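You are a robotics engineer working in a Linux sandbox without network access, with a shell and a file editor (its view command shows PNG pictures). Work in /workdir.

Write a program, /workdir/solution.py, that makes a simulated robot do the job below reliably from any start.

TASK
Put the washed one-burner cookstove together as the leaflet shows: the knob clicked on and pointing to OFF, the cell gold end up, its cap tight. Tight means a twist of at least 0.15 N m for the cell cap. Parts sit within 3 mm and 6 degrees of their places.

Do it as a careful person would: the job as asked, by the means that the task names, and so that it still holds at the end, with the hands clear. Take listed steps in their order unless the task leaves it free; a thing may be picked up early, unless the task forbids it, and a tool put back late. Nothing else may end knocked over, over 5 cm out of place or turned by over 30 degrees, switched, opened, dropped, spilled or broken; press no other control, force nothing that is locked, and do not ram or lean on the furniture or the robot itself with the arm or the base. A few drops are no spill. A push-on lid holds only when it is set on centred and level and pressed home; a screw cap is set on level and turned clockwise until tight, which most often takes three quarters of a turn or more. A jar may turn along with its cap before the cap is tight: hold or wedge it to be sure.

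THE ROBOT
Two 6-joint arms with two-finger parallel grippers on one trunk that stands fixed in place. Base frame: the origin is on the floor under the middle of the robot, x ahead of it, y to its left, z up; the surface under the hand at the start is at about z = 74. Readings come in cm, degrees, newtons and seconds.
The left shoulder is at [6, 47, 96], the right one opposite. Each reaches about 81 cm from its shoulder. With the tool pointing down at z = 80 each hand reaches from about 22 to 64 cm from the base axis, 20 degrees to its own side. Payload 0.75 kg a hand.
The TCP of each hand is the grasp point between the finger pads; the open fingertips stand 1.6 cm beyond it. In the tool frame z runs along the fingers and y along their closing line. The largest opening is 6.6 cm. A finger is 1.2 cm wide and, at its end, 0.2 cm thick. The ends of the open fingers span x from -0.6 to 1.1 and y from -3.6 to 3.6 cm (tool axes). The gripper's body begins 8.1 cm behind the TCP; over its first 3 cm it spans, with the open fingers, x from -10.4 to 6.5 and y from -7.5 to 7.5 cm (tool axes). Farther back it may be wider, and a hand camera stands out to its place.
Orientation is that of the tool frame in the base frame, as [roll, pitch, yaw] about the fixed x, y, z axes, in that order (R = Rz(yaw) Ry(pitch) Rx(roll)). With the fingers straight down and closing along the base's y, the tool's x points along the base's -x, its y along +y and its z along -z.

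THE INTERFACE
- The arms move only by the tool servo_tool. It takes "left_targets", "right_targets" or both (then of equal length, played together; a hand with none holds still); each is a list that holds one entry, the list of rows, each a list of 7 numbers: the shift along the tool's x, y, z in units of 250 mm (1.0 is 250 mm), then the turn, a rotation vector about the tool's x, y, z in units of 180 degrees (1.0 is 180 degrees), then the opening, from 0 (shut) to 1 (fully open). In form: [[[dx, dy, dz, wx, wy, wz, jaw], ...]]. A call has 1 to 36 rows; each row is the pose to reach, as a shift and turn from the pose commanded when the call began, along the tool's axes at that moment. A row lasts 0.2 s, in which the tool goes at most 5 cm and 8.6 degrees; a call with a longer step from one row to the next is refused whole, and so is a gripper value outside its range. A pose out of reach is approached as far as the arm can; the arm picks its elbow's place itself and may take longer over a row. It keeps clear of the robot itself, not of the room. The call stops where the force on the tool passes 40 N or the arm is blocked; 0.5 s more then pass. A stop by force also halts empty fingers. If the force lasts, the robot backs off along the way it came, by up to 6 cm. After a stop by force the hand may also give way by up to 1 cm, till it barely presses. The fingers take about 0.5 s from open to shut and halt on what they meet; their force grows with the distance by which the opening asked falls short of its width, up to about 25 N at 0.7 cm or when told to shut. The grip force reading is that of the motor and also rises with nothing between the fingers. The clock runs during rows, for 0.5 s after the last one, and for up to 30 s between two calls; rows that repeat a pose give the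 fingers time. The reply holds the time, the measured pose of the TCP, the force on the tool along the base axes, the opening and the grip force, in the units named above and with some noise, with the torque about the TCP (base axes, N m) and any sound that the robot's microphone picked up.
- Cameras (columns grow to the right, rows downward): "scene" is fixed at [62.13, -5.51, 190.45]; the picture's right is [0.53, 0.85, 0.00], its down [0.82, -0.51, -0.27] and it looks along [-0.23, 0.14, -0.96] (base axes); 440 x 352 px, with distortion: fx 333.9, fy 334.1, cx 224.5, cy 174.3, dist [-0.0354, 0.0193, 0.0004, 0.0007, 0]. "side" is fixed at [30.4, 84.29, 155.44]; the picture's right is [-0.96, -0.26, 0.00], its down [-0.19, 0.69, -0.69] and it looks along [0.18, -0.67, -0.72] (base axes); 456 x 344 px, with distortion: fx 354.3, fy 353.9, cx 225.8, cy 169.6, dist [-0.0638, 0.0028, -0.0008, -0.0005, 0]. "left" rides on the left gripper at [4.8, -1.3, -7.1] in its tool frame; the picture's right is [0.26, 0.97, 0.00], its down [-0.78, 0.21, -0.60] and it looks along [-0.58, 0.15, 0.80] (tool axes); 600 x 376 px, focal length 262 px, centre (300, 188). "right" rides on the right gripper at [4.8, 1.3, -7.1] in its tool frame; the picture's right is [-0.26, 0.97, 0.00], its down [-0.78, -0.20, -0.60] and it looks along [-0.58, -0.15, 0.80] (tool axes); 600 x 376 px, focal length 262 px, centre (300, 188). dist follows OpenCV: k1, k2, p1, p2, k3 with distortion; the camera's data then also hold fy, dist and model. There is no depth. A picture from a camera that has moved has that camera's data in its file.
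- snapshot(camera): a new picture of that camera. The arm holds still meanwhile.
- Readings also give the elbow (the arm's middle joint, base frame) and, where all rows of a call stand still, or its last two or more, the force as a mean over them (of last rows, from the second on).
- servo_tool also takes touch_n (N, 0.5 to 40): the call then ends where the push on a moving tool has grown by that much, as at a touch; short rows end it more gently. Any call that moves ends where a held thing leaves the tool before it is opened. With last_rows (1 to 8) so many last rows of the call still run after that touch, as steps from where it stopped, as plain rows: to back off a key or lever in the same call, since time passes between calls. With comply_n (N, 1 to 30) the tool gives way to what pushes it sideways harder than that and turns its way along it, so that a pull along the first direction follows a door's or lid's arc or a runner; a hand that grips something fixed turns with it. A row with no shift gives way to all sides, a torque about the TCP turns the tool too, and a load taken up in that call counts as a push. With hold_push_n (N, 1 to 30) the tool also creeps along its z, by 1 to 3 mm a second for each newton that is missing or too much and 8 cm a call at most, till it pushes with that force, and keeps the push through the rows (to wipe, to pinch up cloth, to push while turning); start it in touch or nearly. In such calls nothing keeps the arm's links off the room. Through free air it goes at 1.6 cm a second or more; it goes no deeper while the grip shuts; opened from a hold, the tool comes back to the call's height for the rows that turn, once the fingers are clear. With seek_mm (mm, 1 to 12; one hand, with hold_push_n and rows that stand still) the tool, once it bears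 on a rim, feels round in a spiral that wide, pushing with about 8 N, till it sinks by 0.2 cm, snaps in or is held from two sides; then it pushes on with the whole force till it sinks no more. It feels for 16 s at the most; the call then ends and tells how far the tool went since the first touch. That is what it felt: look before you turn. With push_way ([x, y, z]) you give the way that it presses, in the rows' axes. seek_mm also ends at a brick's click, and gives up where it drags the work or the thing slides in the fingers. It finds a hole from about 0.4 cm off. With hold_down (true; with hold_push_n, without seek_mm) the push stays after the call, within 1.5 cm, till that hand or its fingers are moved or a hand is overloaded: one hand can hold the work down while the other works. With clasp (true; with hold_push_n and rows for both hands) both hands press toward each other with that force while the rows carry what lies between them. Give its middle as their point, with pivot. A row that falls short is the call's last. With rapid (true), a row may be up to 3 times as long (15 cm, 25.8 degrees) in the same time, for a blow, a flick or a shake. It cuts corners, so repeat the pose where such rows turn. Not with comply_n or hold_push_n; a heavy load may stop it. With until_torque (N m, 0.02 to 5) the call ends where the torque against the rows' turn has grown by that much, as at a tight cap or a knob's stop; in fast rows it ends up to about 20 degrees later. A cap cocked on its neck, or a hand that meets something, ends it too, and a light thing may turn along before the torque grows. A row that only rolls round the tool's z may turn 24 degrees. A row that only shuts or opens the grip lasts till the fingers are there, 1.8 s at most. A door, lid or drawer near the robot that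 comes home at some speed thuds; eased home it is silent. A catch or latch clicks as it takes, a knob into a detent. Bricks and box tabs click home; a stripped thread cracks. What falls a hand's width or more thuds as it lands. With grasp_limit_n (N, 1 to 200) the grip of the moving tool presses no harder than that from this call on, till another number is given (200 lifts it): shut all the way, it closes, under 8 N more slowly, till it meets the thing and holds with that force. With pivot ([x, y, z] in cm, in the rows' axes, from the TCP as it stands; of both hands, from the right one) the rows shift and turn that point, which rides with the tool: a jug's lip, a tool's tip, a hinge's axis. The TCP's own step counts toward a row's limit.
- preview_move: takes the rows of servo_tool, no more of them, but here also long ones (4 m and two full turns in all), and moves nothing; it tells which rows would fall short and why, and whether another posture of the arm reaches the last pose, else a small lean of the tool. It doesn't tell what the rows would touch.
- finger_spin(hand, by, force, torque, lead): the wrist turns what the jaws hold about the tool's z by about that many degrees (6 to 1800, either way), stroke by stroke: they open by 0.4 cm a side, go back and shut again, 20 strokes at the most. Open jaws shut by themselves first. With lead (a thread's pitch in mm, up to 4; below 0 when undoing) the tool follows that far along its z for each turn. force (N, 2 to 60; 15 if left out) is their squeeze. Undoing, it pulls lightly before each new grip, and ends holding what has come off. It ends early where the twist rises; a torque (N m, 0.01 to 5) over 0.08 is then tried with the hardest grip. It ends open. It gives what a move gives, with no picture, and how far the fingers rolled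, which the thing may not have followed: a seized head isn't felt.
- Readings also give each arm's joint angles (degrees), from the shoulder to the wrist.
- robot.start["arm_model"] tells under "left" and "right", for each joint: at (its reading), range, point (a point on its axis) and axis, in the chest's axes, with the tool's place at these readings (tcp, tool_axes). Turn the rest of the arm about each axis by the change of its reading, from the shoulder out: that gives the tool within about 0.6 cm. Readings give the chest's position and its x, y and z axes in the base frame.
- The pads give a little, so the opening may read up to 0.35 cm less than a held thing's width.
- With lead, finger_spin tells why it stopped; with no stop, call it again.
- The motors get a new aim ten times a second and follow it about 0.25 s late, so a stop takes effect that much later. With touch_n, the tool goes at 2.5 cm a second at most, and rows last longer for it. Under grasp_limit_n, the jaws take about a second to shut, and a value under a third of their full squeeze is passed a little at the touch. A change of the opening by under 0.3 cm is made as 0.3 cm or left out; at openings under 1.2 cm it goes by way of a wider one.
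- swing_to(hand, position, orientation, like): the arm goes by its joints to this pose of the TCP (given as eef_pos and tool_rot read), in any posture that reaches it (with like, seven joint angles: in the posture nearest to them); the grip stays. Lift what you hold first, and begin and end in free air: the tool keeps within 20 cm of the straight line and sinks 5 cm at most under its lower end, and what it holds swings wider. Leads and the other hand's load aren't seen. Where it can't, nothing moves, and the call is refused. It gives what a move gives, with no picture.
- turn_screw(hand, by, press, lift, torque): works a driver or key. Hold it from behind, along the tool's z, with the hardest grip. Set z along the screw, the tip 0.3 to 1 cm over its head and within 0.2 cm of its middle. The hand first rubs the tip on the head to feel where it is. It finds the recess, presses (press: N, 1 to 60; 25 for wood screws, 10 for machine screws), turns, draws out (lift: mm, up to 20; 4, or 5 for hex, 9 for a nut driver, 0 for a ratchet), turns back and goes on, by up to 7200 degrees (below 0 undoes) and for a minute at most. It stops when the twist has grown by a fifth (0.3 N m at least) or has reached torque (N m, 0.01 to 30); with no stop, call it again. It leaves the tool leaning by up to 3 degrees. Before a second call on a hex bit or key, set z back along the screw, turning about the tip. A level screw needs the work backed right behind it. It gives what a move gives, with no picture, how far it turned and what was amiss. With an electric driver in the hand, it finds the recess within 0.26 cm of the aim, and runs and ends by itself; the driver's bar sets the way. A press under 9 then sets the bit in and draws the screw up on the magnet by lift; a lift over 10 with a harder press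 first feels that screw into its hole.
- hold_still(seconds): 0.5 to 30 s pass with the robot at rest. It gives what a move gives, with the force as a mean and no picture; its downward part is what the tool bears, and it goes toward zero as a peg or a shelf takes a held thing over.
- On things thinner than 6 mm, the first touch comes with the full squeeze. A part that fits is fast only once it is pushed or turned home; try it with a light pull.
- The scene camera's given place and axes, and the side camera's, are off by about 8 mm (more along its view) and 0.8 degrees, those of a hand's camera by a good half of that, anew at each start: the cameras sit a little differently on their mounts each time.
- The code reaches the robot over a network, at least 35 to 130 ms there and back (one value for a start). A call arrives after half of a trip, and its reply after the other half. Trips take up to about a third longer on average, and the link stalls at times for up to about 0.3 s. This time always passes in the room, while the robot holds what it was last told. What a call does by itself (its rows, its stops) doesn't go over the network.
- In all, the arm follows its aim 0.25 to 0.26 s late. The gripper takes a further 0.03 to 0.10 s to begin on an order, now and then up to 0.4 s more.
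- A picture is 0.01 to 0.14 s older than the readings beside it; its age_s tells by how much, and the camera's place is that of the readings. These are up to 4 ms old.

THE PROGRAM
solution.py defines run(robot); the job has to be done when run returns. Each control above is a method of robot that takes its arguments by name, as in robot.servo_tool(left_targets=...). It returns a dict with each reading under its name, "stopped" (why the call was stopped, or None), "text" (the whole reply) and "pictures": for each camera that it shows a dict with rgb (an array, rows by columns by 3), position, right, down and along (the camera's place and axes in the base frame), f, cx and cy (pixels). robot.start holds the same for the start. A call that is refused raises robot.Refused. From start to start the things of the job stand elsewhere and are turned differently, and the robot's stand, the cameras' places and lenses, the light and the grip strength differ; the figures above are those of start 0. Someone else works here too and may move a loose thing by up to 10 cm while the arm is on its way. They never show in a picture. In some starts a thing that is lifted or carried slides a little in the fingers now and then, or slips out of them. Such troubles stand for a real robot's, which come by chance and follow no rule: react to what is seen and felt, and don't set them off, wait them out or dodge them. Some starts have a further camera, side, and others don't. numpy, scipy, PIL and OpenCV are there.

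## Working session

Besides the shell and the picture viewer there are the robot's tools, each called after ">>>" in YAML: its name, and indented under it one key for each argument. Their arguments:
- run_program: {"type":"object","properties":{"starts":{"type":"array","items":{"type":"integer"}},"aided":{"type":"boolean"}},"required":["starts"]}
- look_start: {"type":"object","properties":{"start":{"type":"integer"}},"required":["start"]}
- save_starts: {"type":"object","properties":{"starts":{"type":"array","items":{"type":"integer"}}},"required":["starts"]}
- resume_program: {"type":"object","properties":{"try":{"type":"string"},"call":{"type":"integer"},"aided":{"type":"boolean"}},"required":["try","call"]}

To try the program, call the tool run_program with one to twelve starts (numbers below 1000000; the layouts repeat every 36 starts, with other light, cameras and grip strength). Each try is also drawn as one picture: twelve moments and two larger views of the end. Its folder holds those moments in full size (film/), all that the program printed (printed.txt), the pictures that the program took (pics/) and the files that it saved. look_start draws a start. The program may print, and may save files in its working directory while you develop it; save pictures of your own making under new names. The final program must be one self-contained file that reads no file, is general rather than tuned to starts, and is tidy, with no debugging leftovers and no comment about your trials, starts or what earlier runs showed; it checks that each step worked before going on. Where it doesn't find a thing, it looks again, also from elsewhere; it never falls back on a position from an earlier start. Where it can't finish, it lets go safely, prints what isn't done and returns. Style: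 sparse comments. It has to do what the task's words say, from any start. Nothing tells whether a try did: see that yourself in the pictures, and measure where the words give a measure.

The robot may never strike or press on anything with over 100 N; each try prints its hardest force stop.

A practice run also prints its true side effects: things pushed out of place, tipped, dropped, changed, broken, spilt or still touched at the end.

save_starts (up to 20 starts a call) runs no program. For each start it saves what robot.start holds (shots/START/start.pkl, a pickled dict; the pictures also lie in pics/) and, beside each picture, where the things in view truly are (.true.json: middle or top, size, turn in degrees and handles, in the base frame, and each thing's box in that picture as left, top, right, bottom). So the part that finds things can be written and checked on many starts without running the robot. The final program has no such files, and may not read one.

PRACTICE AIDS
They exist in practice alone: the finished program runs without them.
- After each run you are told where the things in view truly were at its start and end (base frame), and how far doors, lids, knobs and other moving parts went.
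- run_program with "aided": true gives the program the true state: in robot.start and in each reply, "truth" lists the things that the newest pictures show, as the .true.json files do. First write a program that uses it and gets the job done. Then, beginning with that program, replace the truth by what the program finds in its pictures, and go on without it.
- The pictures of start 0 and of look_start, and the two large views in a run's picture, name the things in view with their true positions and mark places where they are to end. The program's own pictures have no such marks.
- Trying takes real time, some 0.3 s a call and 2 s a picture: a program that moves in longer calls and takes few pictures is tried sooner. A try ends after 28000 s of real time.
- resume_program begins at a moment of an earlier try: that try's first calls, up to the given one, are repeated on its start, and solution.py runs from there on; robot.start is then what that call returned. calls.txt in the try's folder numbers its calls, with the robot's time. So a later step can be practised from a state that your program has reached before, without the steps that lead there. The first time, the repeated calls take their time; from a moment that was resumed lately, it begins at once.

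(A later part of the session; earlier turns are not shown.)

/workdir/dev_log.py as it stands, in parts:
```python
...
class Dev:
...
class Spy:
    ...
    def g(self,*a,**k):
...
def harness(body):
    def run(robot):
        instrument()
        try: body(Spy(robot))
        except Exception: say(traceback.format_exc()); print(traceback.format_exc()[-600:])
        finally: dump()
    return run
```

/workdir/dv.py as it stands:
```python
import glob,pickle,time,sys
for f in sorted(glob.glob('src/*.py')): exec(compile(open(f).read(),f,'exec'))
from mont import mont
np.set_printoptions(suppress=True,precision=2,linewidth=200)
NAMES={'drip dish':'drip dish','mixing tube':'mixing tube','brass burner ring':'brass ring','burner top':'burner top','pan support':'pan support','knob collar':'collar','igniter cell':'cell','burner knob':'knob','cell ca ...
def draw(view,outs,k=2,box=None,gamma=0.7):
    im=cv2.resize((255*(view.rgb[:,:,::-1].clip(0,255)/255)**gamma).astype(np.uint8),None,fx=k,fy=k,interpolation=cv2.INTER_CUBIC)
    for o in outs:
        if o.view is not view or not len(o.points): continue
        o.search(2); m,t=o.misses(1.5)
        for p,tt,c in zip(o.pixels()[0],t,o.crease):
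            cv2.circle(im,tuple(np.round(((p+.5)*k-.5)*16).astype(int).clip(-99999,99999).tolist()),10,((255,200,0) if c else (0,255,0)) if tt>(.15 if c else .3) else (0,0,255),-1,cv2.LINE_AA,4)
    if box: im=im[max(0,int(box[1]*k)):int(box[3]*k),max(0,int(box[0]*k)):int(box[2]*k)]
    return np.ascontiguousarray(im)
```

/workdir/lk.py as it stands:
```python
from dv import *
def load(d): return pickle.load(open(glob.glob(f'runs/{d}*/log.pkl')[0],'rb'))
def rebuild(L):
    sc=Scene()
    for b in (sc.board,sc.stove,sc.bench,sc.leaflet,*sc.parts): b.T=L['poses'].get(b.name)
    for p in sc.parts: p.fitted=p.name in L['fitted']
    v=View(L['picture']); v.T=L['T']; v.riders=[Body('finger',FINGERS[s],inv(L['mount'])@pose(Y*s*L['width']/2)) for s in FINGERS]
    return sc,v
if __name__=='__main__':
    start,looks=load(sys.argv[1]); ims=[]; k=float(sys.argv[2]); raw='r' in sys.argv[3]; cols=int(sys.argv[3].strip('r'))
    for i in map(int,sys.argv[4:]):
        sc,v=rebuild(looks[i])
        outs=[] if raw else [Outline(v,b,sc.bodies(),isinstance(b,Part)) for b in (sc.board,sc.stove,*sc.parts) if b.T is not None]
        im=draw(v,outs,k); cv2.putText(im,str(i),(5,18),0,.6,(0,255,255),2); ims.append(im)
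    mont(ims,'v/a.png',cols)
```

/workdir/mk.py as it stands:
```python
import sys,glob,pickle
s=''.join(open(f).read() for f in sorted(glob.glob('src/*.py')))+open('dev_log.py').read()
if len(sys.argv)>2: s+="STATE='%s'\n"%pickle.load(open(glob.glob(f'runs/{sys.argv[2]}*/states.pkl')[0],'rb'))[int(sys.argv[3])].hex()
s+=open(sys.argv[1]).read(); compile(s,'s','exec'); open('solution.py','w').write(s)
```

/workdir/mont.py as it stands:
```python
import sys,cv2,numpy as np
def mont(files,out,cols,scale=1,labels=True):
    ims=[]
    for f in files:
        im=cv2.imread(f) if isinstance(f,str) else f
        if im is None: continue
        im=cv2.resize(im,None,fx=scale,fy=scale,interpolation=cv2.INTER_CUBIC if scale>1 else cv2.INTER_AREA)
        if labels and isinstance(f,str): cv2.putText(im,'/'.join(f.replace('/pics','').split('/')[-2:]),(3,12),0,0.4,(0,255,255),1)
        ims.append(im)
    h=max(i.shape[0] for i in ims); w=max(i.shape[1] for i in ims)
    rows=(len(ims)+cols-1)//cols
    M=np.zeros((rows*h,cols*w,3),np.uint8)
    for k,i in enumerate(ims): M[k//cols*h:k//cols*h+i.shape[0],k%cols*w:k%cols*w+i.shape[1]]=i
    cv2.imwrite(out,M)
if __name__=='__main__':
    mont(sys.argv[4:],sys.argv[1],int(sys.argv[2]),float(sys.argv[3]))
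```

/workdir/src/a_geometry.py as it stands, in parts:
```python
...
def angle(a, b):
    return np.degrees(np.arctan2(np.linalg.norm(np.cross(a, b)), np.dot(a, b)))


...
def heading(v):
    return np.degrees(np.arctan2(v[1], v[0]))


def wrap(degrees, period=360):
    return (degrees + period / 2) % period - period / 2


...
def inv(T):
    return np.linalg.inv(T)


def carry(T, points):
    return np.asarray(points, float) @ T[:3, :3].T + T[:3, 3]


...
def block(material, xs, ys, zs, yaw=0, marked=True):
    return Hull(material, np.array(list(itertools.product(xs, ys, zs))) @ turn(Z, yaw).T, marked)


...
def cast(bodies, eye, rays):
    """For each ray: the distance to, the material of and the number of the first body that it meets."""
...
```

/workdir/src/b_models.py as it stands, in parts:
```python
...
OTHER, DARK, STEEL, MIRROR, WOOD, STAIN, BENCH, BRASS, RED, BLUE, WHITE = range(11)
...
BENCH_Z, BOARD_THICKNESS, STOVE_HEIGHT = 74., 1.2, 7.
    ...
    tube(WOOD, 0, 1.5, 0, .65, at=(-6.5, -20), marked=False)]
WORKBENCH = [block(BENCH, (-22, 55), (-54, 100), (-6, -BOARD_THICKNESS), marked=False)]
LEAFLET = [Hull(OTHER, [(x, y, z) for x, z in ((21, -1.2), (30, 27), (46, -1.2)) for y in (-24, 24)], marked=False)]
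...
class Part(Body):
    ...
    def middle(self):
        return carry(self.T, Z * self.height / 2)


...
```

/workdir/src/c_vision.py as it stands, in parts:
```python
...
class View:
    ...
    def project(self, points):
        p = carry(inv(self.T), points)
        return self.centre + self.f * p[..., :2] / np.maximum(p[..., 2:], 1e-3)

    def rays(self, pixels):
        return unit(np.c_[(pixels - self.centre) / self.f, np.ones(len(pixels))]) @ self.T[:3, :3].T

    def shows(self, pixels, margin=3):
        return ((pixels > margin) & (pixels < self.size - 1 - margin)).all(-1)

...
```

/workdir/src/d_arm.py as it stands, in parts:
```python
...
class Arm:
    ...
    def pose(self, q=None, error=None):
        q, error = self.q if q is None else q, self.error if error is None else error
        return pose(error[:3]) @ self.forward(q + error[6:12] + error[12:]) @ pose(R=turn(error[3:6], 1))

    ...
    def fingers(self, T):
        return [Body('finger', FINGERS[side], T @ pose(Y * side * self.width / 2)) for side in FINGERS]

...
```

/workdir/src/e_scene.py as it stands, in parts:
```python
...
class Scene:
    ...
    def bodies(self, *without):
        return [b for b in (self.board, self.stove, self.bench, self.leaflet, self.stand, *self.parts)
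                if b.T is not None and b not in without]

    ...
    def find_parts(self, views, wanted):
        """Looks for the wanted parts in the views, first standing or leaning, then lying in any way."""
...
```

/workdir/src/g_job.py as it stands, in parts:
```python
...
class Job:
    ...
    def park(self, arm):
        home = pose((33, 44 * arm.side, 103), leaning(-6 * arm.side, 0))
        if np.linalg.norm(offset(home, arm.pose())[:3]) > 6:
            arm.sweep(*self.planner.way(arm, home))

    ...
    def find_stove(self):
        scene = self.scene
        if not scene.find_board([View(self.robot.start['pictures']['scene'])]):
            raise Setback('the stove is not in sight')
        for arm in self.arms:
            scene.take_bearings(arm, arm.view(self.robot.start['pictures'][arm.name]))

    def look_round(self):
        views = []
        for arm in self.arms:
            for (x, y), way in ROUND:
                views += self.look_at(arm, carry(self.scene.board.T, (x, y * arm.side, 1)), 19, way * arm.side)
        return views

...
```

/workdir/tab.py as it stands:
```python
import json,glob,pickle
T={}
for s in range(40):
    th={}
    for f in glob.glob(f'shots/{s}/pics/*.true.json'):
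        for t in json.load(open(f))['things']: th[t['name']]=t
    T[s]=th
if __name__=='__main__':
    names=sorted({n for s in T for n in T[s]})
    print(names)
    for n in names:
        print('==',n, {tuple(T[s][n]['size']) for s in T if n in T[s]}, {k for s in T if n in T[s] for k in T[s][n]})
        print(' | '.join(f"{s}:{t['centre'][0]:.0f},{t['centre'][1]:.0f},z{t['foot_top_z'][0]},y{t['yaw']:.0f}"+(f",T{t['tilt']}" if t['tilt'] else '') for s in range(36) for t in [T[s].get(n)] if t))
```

View /workdir/v/a.png

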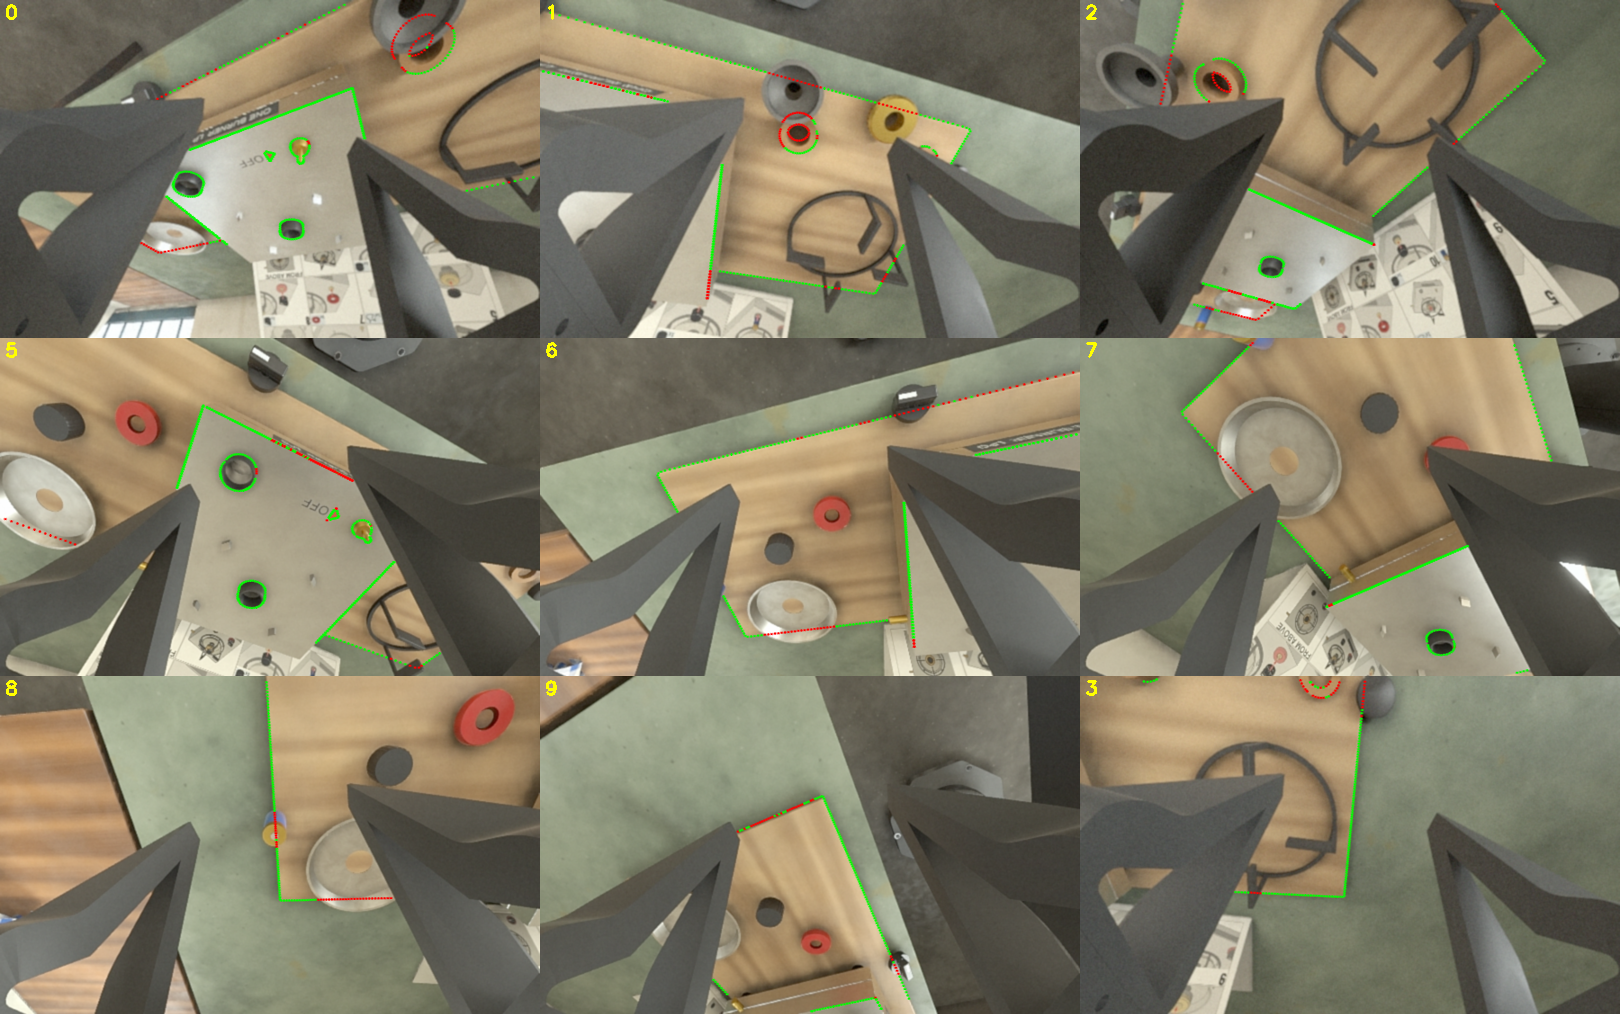

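```bash
cd /workdir && python3 - <<'E'
def sub(f,a,b):
    s=open(f).read(); assert s.count(a)==1,(f,a,s.count(a)); open(f,'w').write(s.replace(a,b))
sub('src/b_models.py',"""WORKBENCH = [block(BENCH, (-22, 55), (-54, 100), (-6, -BOARD_THICKNESS), marked=False)]""",
"""WORKBENCH = [block(BENCH, (-22, 55), (-54, 100), (-6, -BOARD_THICKNESS), marked=False),
             block(OTHER, (-22, 55), (-130, -54), (-6, -BOARD_THICKNESS), marked=False),
             block(OTHER, (-14, 55), (-130, -70), (-BOARD_THICKNESS, 8), marked=False)]""")
E
cat > ed.py <<'E'
def sub(f,a,b):
    s=open(f).read(); assert s.count(a)==1,(f,a,s.count(a)); open(f,'w').write(s.replace(a,b))
G,M,V,A,S,P,J=['src/'+n+'.py' for n in 'a_geometry b_models c_vision d_arm e_scene f_plan g_job'.split()]
E
cat > dev_survey.py <<'E'
def body(robot):
    job=Job(robot); job.find_stove(); job.look_round()
    for a in job.arms: job.park(a)
    Dev.start['parked']=robot.snapshot(camera='scene')['pictures']['scene']
    Dev.start['alltruth']=dict(Dev.truth)
run=harness(body)
E
python3 mk.py dev_survey.py
```

```text
(no output)
```

>>> run_program:
  starts: [38,39,44,45,46,47,49,51,54,57,60,62]
  aided: true

```text
start 38: the program ran to its end; ended at 58 s after 36 calls; force stops 0; side effects: none; picture: runs/023_start38/film.png
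truly, at the start (base frame, cm): drip dish middle [57.0, -21.5, 76.0], turned -90.0 degrees; mixing tube middle [39.0, 22.5, 78.1], turned -90.0 degrees; brass burner ring middle [43.6, 43.0, 76.2], turned -155.0 degrees; burner top middle [32.4, 44.5, 75.1], turned -148.0 degrees; pan support middle [55.5, 29.0, 78.7], turned -90.0 degrees; knob collar middle [43.5, -17.0, 76.3], turned -90.0 degrees; igniter cell middle [34.4, -31.8, 77.7], turned -164.0 degrees; burner knob middle [41.7, -25.1, 76.6], turned -97.0 degrees; cell cap middle [39.4, -39.3, 75.9], turned -96.0 degrees; one-burner stove body middle [51.2, 1.8, 79.9], turned -90.0 degrees; burner parts board middle [50.0, 3.0, 75.7], turned -90.0 degrees
truly, at the end (base frame, cm): drip dish middle [57.0, -21.5, 76.0], turned -90.0 degrees; mixing tube middle [39.0, 22.5, 78.1], turned -90.0 degrees; brass burner ring middle [43.6, 43.0, 76.2], turned -155.0 degrees; burner top middle [32.4, 44.5, 75.1], turned -148.0 degrees; pan support middle [55.5, 29.0, 78.7], turned -90.0 degrees; knob collar middle [43.5, -17.0, 76.3], turned -90.0 degrees; igniter cell middle [34.4, -31.8, 77.7], turned -164.0 degrees; burner knob middle [41.7, -25.1, 76.6], turned -97.0 degrees; cell cap middle [39.4, -39.3, 75.9], turned -96.0 degrees

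start 39: the program ran to its end; ended at 56 s after 36 calls; force stops 0; side effects: none; picture: runs/023_start39/film.png
truly, at the start (base frame, cm): drip dish middle [58.2, -28.9, 76.0], turned 137.0 degrees; mixing tube middle [28.7, 23.1, 78.1], turned -107.0 degrees; brass burner ring middle [42.5, 38.7, 76.2], turned 153.0 degrees; burner top middle [27.3, 37.6, 75.1], turned 24.0 degrees; pan support middle [50.5, 24.0, 78.7], turned -90.0 degrees; knob collar middle [38.5, -22.0, 76.3], turned -90.0 degrees; igniter cell middle [48.5, -44.3, 76.5], turned 179.0 degrees; burner knob middle [36.7, -33.3, 76.6], turned 41.0 degrees; cell cap middle [40.2, -44.3, 75.9], turned 96.0 degrees; one-burner stove body middle [46.2, -3.2, 79.9], turned -90.0 degrees; burner parts board middle [45.0, -2.0, 75.7], turned -90.0 degrees
truly, at the end (base frame, cm): drip dish middle [58.2, -28.9, 76.0], turned 137.0 degrees; mixing tube middle [28.7, 23.1, 78.1], turned -107.0 degrees; brass burner ring middle [42.5, 38.7, 76.2], turned 153.0 degrees; burner top middle [27.3, 37.6, 75.1], turned 24.0 degrees; pan support middle [50.5, 24.0, 78.7], turned -90.0 degrees; knob collar middle [38.5, -22.0, 76.3], turned -90.0 degrees; igniter cell middle [48.5, -44.3, 76.5], turned 179.0 degrees; burner knob middle [36.7, -33.3, 76.6], turned 41.0 degrees; cell cap middle [40.2, -44.3, 75.9], turned 96.0 degrees

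start 44: the program ran to its end; ended at 55 s after 36 calls; force stops 0; side effects: none; picture: runs/023_start44/film.png
truly, at the start (base frame, cm): drip dish middle [56.6, -27.7, 76.0], turned -95.0 degrees; mixing tube middle [29.2, 15.3, 78.1], turned 177.0 degrees; brass burner ring middle [30.4, 28.5, 76.2], turned -32.0 degrees; burner top middle [32.4, 41.1, 74.9], turned -132.0 degrees; pan support middle [50.5, 28.6, 78.7], turned 110.0 degrees; knob collar middle [38.5, -22.0, 76.3], turned -90.0 degrees; igniter cell middle [28.8, -18.8, 77.7], turned -53.0 degrees; burner knob middle [50.1, -44.3, 76.1], turned -12.0 degrees; cell cap middle [39.6, -33.0, 76.4], turned -166.0 degrees; one-burner stove body middle [46.2, -3.2, 79.9], turned -90.0 degrees; burner parts board middle [45.0, -2.0, 75.7], turned -90.0 degrees; burner leaflet middle [79.2, -11.5, 87.3], turned -99.0 degrees
truly, at the end (base frame, cm): drip dish middle [56.6, -27.7, 76.0], turned -95.0 degrees; mixing tube middle [29.2, 15.3, 78.1], turned 177.0 degrees; brass burner ring middle [30.4, 28.5, 76.2], turned -32.0 degrees; burner top middle [32.4, 41.1, 74.9], turned -132.0 degrees; pan support middle [50.5, 28.6, 78.7], turned 110.0 degrees; knob collar middle [38.5, -22.0, 76.3], turned -90.0 degrees; igniter cell middle [28.8, -18.8, 77.7], turned -53.0 degrees; burner knob middle [50.1, -44.3, 76.1], turned -12.0 degrees; cell cap middle [39.6, -33.0, 76.4], turned -166.0 degrees

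start 45: the program ran to its end; ended at 57 s after 36 calls; force stops 0; side effects: none; picture: runs/023_start45/film.png
truly, at the start (base frame, cm): drip dish middle [62.8, -19.3, 76.0], turned -135.0 degrees; mixing tube middle [44.5, 51.7, 76.9], turned 81.0 degrees; brass burner ring middle [32.4, 33.1, 75.8], turned 100.0 degrees; burner top middle [36.9, 47.2, 76.1], turned 14.0 degrees; pan support middle [52.7, 33.7, 78.7], turned -113.0 degrees; knob collar middle [43.5, -12.0, 76.3], turned -90.0 degrees; igniter cell middle [37.3, -31.5, 77.7], turned -4.0 degrees; burner knob middle [31.9, -8.5, 76.0], turned 151.0 degrees; cell cap middle [49.2, -34.5, 75.8], turned 18.0 degrees; one-burner stove body middle [51.2, 6.8, 79.9], turned -90.0 degrees; burner parts board middle [50.0, 8.0, 75.7], turned -90.0 degrees
truly, at the end (base frame, cm): drip dish middle [62.8, -19.3, 76.0], turned -135.0 degrees; mixing tube middle [44.5, 51.7, 76.9], turned 81.0 degrees; brass burner ring middle [32.4, 33.1, 75.8], turned 100.0 degrees; burner top middle [36.9, 47.2, 76.1], turned 14.0 degrees; pan support middle [52.7, 33.7, 78.7], turned -113.0 degrees; knob collar middle [43.5, -12.0, 76.3], turned -90.0 degrees; igniter cell middle [37.3, -31.5, 77.7], turned -4.0 degrees; burner knob middle [31.9, -8.5, 76.0], turned 151.0 degrees; cell cap middle [49.2, -34.5, 75.8], turned 18.0 degrees; roti box handle middle [47.5, -74.5, 76.1], turned -90.0 degrees

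start 46: the program ran to its end; ended at 58 s after 36 calls; force stops 0; side effects: none; picture: runs/023_start46/film.png
truly, at the start (base frame, cm): drip dish middle [52.0, -26.5, 76.0], turned -90.0 degrees; mixing tube middle [30.9, 19.5, 78.1], turned -90.0 degrees; brass burner ring middle [42.6, 40.3, 75.7], turned -71.0 degrees; burner top middle [28.1, 40.1, 75.1], turned 156.0 degrees; pan support middle [50.5, 24.0, 78.7], turned -90.0 degrees; knob collar middle [38.5, -22.0, 76.3], turned -90.0 degrees; igniter cell middle [31.4, -39.0, 77.7], turned 123.0 degrees; burner knob middle [49.5, -37.6, 76.6], turned -19.0 degrees; cell cap middle [36.6, -32.2, 76.4], turned -169.0 degrees; one-burner stove body middle [46.2, -3.3, 79.9], turned -90.0 degrees; burner parts board middle [45.0, -2.0, 75.7], turned -90.0 degrees
truly, at the end (base frame, cm): drip dish middle [52.0, -26.5, 76.0], turned -90.0 degrees; mixing tube middle [30.9, 19.5, 78.1], turned -90.0 degrees; brass burner ring middle [42.6, 40.3, 75.7], turned -71.0 degrees; burner top middle [28.1, 40.1, 75.1], turned 156.0 degrees; pan support middle [50.5, 24.0, 78.7], turned -90.0 degrees; knob collar middle [38.5, -22.0, 76.3], turned -90.0 degrees; igniter cell middle [31.4, -39.0, 77.7], turned 123.0 degrees; burner knob middle [49.5, -37.6, 76.6], turned -19.0 degrees; cell cap middle [36.6, -32.2, 76.4], turned -169.0 degrees

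start 47: the program ran to its end; ended at 58 s after 36 calls; force stops 0; side effects: none; picture: runs/023_start47/film.png
truly, at the start (base frame, cm): drip dish middle [62.0, -21.5, 76.0], turned -90.0 degrees; mixing tube middle [40.5, 22.6, 78.1], turned 89.0 degrees; brass burner ring middle [37.4, 37.0, 75.8], turned 93.0 degrees; burner top middle [40.7, 29.4, 76.1], turned -160.0 degrees; pan support middle [59.1, 36.6, 78.7], turned -110.0 degrees; knob collar middle [48.5, -17.0, 76.3], turned -90.0 degrees; igniter cell middle [39.2, -32.4, 77.7], turned 161.0 degrees; burner knob middle [58.9, -39.6, 76.0], turned -39.0 degrees; cell cap middle [38.7, -39.0, 75.8], turned 162.0 degrees; one-burner stove body middle [56.2, 1.8, 79.9], turned -90.0 degrees; burner parts board middle [55.0, 3.0, 75.7], turned -90.0 degrees
truly, at the end (base frame, cm): drip dish middle [62.0, -21.5, 76.0], turned -90.0 degrees; mixing tube middle [40.5, 22.6, 78.1], turned 89.0 degrees; brass burner ring middle [37.4, 37.0, 75.8], turned 93.0 degrees; burner top middle [40.7, 29.4, 76.1], turned -160.0 degrees; pan support middle [59.1, 36.6, 78.7], turned -110.0 degrees; knob collar middle [48.5, -17.0, 76.3], turned -90.0 degrees; igniter cell middle [39.2, -32.4, 77.7], turned 161.0 degrees; burner knob middle [58.9, -39.6, 76.0], turned -39.0 degrees; cell cap middle [38.7, -39.0, 75.8], turned 162.0 degrees

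start 49: the program ran to its end; ended at 55 s after 36 calls; force stops 0; side effects: none; picture: runs/023_start49/film.png
truly, at the start (base frame, cm): drip dish middle [64.0, -33.9, 76.0], turned -88.0 degrees; mixing tube middle [51.3, 33.6, 78.1], turned 16.0 degrees; brass burner ring middle [39.0, 21.5, 76.2], turned -90.0 degrees; burner top middle [36.8, 31.6, 76.1], turned 6.0 degrees; pan support middle [55.5, 19.0, 78.7], turned -90.0 degrees; knob collar middle [43.5, -27.0, 76.3], turned -90.0 degrees; igniter cell middle [43.1, -43.1, 77.7], turned -176.0 degrees; burner knob middle [32.1, -23.4, 76.0], turned -110.0 degrees; cell cap middle [44.4, -49.3, 75.9], turned -23.0 degrees; one-burner stove body middle [51.2, -8.3, 79.9], turned -90.0 degrees; burner parts board middle [50.0, -7.0, 75.7], turned -90.0 degrees
truly, at the end (base frame, cm): drip dish middle [64.0, -33.9, 76.0], turned -88.0 degrees; mixing tube middle [51.3, 33.6, 78.1], turned 16.0 degrees; brass burner ring middle [39.0, 21.5, 76.2], turned -90.0 degrees; burner top middle [36.8, 31.6, 76.1], turned 6.0 degrees; pan support middle [55.5, 19.0, 78.7], turned -90.0 degrees; knob collar middle [43.5, -27.0, 76.3], turned -90.0 degrees; igniter cell middle [43.1, -43.1, 77.7], turned -176.0 degrees; burner knob middle [32.1, -23.4, 76.0], turned -110.0 degrees; cell cap middle [44.4, -49.3, 75.9], turned -23.0 degrees

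start 51: the program ran to its end; ended at 57 s after 36 calls; force stops 0; side effects: none; picture: runs/023_start51/film.png
truly, at the start (base frame, cm): drip dish middle [63.0, -26.6, 76.0], turned -140.0 degrees; mixing tube middle [47.1, 45.6, 76.9], turned -9.0 degrees; brass burner ring middle [32.6, 38.5, 75.8], turned 12.0 degrees; burner top middle [32.3, 10.9, 75.1], turned 10.0 degrees; pan support middle [55.5, 29.0, 78.7], turned -90.0 degrees; knob collar middle [43.5, -17.0, 76.3], turned -90.0 degrees; igniter cell middle [32.2, -28.1, 76.5], turned -28.0 degrees; burner knob middle [42.9, -23.6, 76.6], turned 44.0 degrees; cell cap middle [48.0, -37.4, 76.4], turned 119.0 degrees; one-burner stove body middle [51.2, 1.8, 79.9], turned -90.0 degrees; burner parts board middle [50.0, 3.0, 75.7], turned -90.0 degrees
truly, at the end (base frame, cm): drip dish middle [63.0, -26.6, 76.0], turned -140.0 degrees; mixing tube middle [47.1, 45.6, 76.9], turned -9.0 degrees; brass burner ring middle [32.6, 38.5, 75.8], turned 12.0 degrees; burner top middle [32.3, 10.9, 75.1], turned 10.0 degrees; pan support middle [55.5, 29.0, 78.7], turned -90.0 degrees; knob collar middle [43.5, -17.0, 76.3], turned -90.0 degrees; igniter cell middle [32.2, -28.1, 76.5], turned -28.0 degrees; burner knob middle [42.9, -23.6, 76.6], turned 44.0 degrees; cell cap middle [48.0, -37.4, 76.4], turned 119.0 degrees

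start 54: the program ran to its end; ended at 57 s after 36 calls; force stops 0; side effects: none; picture: runs/023_start54/film.png
truly, at the start (base frame, cm): drip dish middle [57.2, -17.6, 76.0], turned 169.0 degrees; mixing tube middle [34.0, 27.5, 78.1], turned -90.0 degrees; brass burner ring middle [34.0, 36.5, 76.2], turned -90.0 degrees; burner top middle [28.7, 45.0, 76.1], turned -10.0 degrees; pan support middle [50.0, 39.3, 78.7], turned -2.0 degrees; knob collar middle [38.5, -12.0, 76.3], turned -90.0 degrees; igniter cell middle [41.7, -37.2, 75.3], turned 180.0 degrees; burner knob middle [30.3, -18.7, 76.6], turned 85.0 degrees; cell cap middle [49.9, -34.6, 75.8], turned -71.0 degrees; one-burner stove body middle [46.2, 6.8, 79.9], turned -90.0 degrees; burner parts board middle [45.0, 8.0, 75.7], turned -90.0 degrees
truly, at the end (base frame, cm): drip dish middle [57.2, -17.6, 76.0], turned 169.0 degrees; mixing tube middle [34.0, 27.5, 78.1], turned -90.0 degrees; brass burner ring middle [34.0, 36.5, 76.2], turned -90.0 degrees; burner top middle [28.7, 45.0, 76.1], turned -10.0 degrees; pan support middle [50.0, 39.3, 78.7], turned -2.0 degrees; knob collar middle [38.5, -12.0, 76.3], turned -90.0 degrees; igniter cell middle [41.7, -37.2, 75.3], turned 180.0 degrees; burner knob middle [30.3, -18.7, 76.6], turned 85.0 degrees; cell cap middle [49.9, -34.6, 75.8], turned -71.0 degrees; roti box handle middle [42.5, -74.5, 76.1], turned -90.0 degrees

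start 57: the program ran to its end; ended at 57 s after 36 calls; force stops 0; side effects: none; picture: runs/023_start57/film.png
truly, at the start (base frame, cm): drip dish middle [53.4, -25.8, 76.0], turned -89.0 degrees; mixing tube middle [29.0, 15.0, 78.1], turned 82.0 degrees; brass burner ring middle [28.9, 24.5, 76.2], turned 132.0 degrees; burner top middle [35.9, 42.3, 74.9], turned -49.0 degrees; pan support middle [50.5, 24.0, 78.7], turned -90.0 degrees; knob collar middle [38.5, -22.0, 76.3], turned -90.0 degrees; igniter cell middle [48.3, -47.5, 75.3], turned 0.0 degrees; burner knob middle [27.1, -13.9, 76.1], turned -128.0 degrees; cell cap middle [37.3, -39.9, 76.4], turned 72.0 degrees; one-burner stove body middle [46.2, -3.2, 79.9], turned -90.0 degrees; burner parts board middle [45.0, -2.0, 75.7], turned -90.0 degrees
truly, at the end (base frame, cm): drip dish middle [53.4, -25.8, 76.0], turned -89.0 degrees; mixing tube middle [29.0, 15.0, 78.1], turned 82.0 degrees; brass burner ring middle [28.9, 24.5, 76.2], turned 132.0 degrees; burner top middle [35.9, 42.3, 74.9], turned -49.0 degrees; pan support middle [50.5, 24.0, 78.7], turned -90.0 degrees; knob collar middle [38.5, -22.0, 76.3], turned -90.0 degrees; igniter cell middle [48.3, -47.5, 75.3], turned 0.0 degrees; burner knob middle [27.1, -13.9, 76.1], turned -128.0 degrees; cell cap middle [37.3, -39.9, 76.4], turned 72.0 degrees

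start 60: the program ran to its end; ended at 56 s after 36 calls; force stops 0; side effects: none; picture: runs/023_start60/film.png
truly, at the start (base frame, cm): drip dish middle [55.5, -26.3, 76.0], turned -96.0 degrees; mixing tube middle [34.0, 17.5, 78.1], turned -90.0 degrees; brass burner ring middle [34.4, 40.8, 75.6], turned 56.0 degrees; burner top middle [46.0, 38.8, 76.1], turned -89.0 degrees; pan support middle [50.5, 24.0, 78.7], turned -90.0 degrees; knob collar middle [38.5, -22.0, 76.3], turned -90.0 degrees; igniter cell middle [30.6, -45.5, 76.5], turned -127.0 degrees; burner knob middle [27.4, -8.7, 76.1], turned -154.0 degrees; cell cap middle [43.8, -42.7, 76.4], turned -54.0 degrees; one-burner stove body middle [46.2, -3.3, 79.9], turned -90.0 degrees; burner parts board middle [45.0, -2.0, 75.7], turned -90.0 degrees; burner leaflet middle [76.0, -12.1, 87.3], turned -93.0 degrees
truly, at the end (base frame, cm): drip dish middle [55.5, -26.3, 76.0], turned -96.0 degrees; mixing tube middle [34.0, 17.5, 78.1], turned -90.0 degrees; brass burner ring middle [34.4, 40.8, 75.6], turned 56.0 degrees; burner top middle [46.0, 38.8, 76.1], turned -89.0 degrees; pan support middle [50.5, 24.0, 78.7], turned -90.0 degrees; knob collar middle [38.5, -22.0, 76.3], turned -90.0 degrees; igniter cell middle [30.6, -45.5, 76.5], turned -127.0 degrees; burner knob middle [27.4, -8.7, 76.1], turned -154.0 degrees; cell cap middle [43.8, -42.7, 76.4], turned -54.0 degrees

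start 62: the program ran to its end; ended at 58 s after 36 calls; force stops 0; side effects: none; picture: runs/023_start62/film.png
truly, at the start (base frame, cm): drip dish middle [54.5, -25.6, 76.0], turned 174.0 degrees; mixing tube middle [34.0, 27.5, 78.1], turned -90.0 degrees; brass burner ring middle [32.7, 38.2, 76.2], turned -179.0 degrees; burner top middle [45.8, 48.6, 76.1], turned -156.0 degrees; pan support middle [50.5, 34.0, 78.7], turned -90.0 degrees; knob collar middle [38.5, -12.0, 76.3], turned -90.0 degrees; igniter cell middle [29.0, 0.3, 77.7], turned 41.0 degrees; burner knob middle [41.6, -35.3, 75.4], turned 89.0 degrees; cell cap middle [28.8, -6.2, 76.4], turned -92.0 degrees; one-burner stove body middle [46.2, 6.8, 79.9], turned -90.0 degrees; burner parts board middle [45.0, 8.0, 75.7], turned -90.0 degrees
truly, at the end (base frame, cm): drip dish middle [54.5, -25.6, 76.0], turned 174.0 degrees; mixing tube middle [34.0, 27.5, 78.1], turned -90.0 degrees; brass burner ring middle [32.7, 38.2, 76.2], turned -179.0 degrees; burner top middle [45.8, 48.6, 76.1], turned -156.0 degrees; pan support middle [50.5, 34.0, 78.7], turned -90.0 degrees; knob collar middle [38.5, -12.0, 76.3], turned -90.0 degrees; igniter cell middle [29.0, 0.3, 77.7], turned 41.0 degrees; burner knob middle [41.6, -35.3, 75.4], turned 89.0 degrees; cell cap middle [28.8, -6.2, 76.4], turned -92.0 degrees; roti box handle middle [42.5, -74.5, 76.1], turned -90.0 degrees
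```

```bash
cd /workdir && cat > sv.py <<'E'
from dv import *
from lk import rebuild
from tab import T as TR
import os
def survey(d):
    start,looks=pickle.load(open(d+'/log.pkl','rb')); s=int(d.split('start')[-1])
    L=[l for l in looks if not any(k in l['poses'] for k in NAMES.values() if k not in('stove','board','leaflet'))]
    sc=rebuild(L[-1])[0]; views=[rebuild(l)[1] for l in L]
    tr={NAMES[k]:v for k,v in TR[s%36].items() if k in NAMES}; tr.update(L[-1]['truth']); tr.update(start.get('alltruth',{}))
    W=pose((*tr['board']['centre'][:2],75.2))@inv(sc.board.T)
    return start,sc,views,tr,W
def dirs(args): return [d for a in args for d in sorted(glob.glob(f'runs/{a}*'))]
def one(d):
    start,sc,views,tr,W=survey(d); t=time.time(); sc.find_parts(views,sc.parts); out=[]
    for p in sc.parts:
        e=tr.get(p.name)
        if not e: continue
        near=[(k,g[0]) for k,gs in enumerate(sc.guesses) for g in gs if g[2] is p and np.linalg.norm(carry(W@g[1],Z*p.height/2)-e['centre'])<.7]
        far=max([g[0] for gs in sc.guesses for g in gs if g[2] is p and np.linalg.norm(carry(W@g[1],Z*p.height/2)-e['centre'])>=.7],default=0)
        err=np.linalg.norm(carry(W,p.middle())-e['centre']) if p.T is not None else None
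        bad='MISS' if err is None else 'WRONG' if err>.7 or abs(angle(p.T[:3,2],Z)-e['tilt'])>10 or p.period and abs(wrap(heading(p.T[:3,0])-e['yaw'],p.period))>15 else ''
        out.append(f"{p.name[-4:]} {max([q for k,q in near],default=0)*100:2.0f}/{far*100:2.0f}{bad}")
    return f"{d[5:]:12s} "+' '.join(out)+f' {time.time()-t:.0f}s'
if __name__=='__main__':
    cv2.setNumThreads(1)
    from multiprocessing import Pool
    for r in Pool(2).imap(one,dirs(sys.argv[1:])): print(r,flush=True)
E
export OMP_NUM_THREADS=1 OPENBLAS_NUM_THREADS=1; time python3 sv.py 022 023
```

```text
022_start0   dish 84/41 tube 82/16 ring 73/14  top 74/65 port 86/21 llar 74/ 0 knob 83/38 cell 75/ 0 cap 76/54 7s
022_start14  dish 84/40 tube 61/30 ring 72/26  top 69/62 port 82/21 llar 71/ 0 knob 68/38 cell 74/32 cap 74/62 22s
022_start16  dish 92/39 tube 79/21 ring 80/ 0  top 82/62 port 75/21 llar 80/ 0 knob 83/40 cell 83/ 0 cap 78/68 7s
022_start20  dish 88/45 tube 80/27 ring 76/22  top 66/54 port 85/23 llar 75/ 0 knob 79/39 cell 70/ 0 cap  0/61MISS 15s
022_start5   dish 94/52 tube 85/18 ring 82/ 0  top 77/61 port 90/21 llar 76/ 0 knob 86/34 cell 74/ 0 cap 70/51 9s
022_start6   dish 79/55 tube  0/45MISS ring 75/21  top 58/65 port 82/21 llar 76/ 0 knob  0/54MISS cell 75/ 0 cap 77/53 45s
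023_start38  dish 91/24 tube 79/20 ring 75/28  top  0/58WRONG port 82/19 llar 79/ 0 knob 86/38 cell 86/ 0 cap 70/62 16s
023_start39  dish 83/27 tube  0/35MISS ring 78/ 0  top  0/52WRONG port 86/21 llar 74/ 0 knob 75/33 cell 80/ 0 cap 66/62 24s
023_start44  dish 85/32 tube  0/31MISS ring 75/19  top 50/60WRONG port 88/21 llar 74/ 0 knob 69/38 cell 75/ 0 cap 75/50 25s
023_start45  dish 89/34 tube 58/40 ring 78/32  top 81/55 port 87/19 llar 79/ 0 knob  0/46MISS cell 81/ 0 cap 68/50 46s
023_start46  dish 87/51 tube  0/37MISS ring 77/ 0  top  0/63WRONG port 86/24 llar 77/ 0 knob 82/34 cell 82/ 0 cap 75/56 22s
023_start47  dish 83/37 tube  0/36MISS ring 65/26  top 81/57 port 79/19 llar 76/ 0 knob 71/45 cell 78/ 0 cap 71/64 19s
023_start49  dish 86/38 tube 71/21 ring 74/ 0  top 82/41 port 82/18 llar 72/ 0 knob 68/42 cell  0/ 0MISS cap 62/68WRONG 44s
023_start51  dish 88/35 tube  0/37MISS ring 76/ 0  top  0/60WRONG port 80/24 llar 78/ 0 knob 88/37 cell 88/ 0 cap 59/63WRONG 25s
023_start54  dish 85/20 tube 80/18 ring 78/ 0  top 75/52 port 88/20 llar 76/ 0 knob 80/37 cell 80/29 cap 65/65 15s
023_start57  dish 93/33 tube  0/42MISS ring 78/21  top 61/77WRONG port 85/21 llar 79/ 0 knob 75/39 cell 82/32 cap 83/61 22s
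023_start60  dish 85/39 tube 87/27 ring 76/ 0  top 79/63 port 90/18 llar 78/ 0 knob 73/45 cell 75/ 0 cap 65/77 18s
023_start62  dish 88/29 tube 72/23 ring 69/19  top 69/60 port 77/25 llar 77/ 0 knob 75/38 cell 71/ 0 cap 69/64 11s
real	3m18.367s
user	6m26.207s
sys	0m1.154s
```

```bash
cd /workdir && cat > sv2.py <<'E'
from sv import *
ims=[]
for a in sys.argv[1:]:
    d,name=a.split(':'); start,sc,views,tr,W=survey(dirs([d])[0]); name=[n for n in tr if n.endswith(name)][0]
    c=carry(inv(W),tr[name]['centre']); row=[]
    for i,v in enumerate(views):
        px=v.project(c); dist=np.linalg.norm(c-v.T[:3,3])
        if v.shows(px,-10) and cast(v.fingers()+sc.bodies(),v.T[:3,3],v.rays(px[None]))[0][0]>dist:
            r=int(6*v.f/dist); im=cv2.getRectSubPix(v.rgb.astype(np.uint8),(2*r,2*r),tuple(px)); im=np.ascontiguousarray(cv2.resize(im,(160,160),interpolation=cv2.INTER_CUBIC)[:,:,::-1])
            cv2.putText(im,f'{a[9:]} {i} {dist:.0f}',(2,12),0,.4,(0,255,255),1); row.append((dist,im))
    row=[im for d,im in sorted(row,key=lambda r:r[0])][:5]; ims+=row+[np.zeros((160,160,3),np.uint8)]*(5-len(row))
mont(ims,'v/a.png',10)
E
python3 sv2.py 022_start20:cap 023_start38:top 023_start39:tube 023_start39:top 023_start44:tube 023_start44:top 023_start45:knob 023_start46:tube 023_start46:top 023_start47:tube 023_start49:cell 023_start49:cap 023_start51:tube 023_start51:top 023_start51:cap 023_start57:top
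```

```text
(no output)
```

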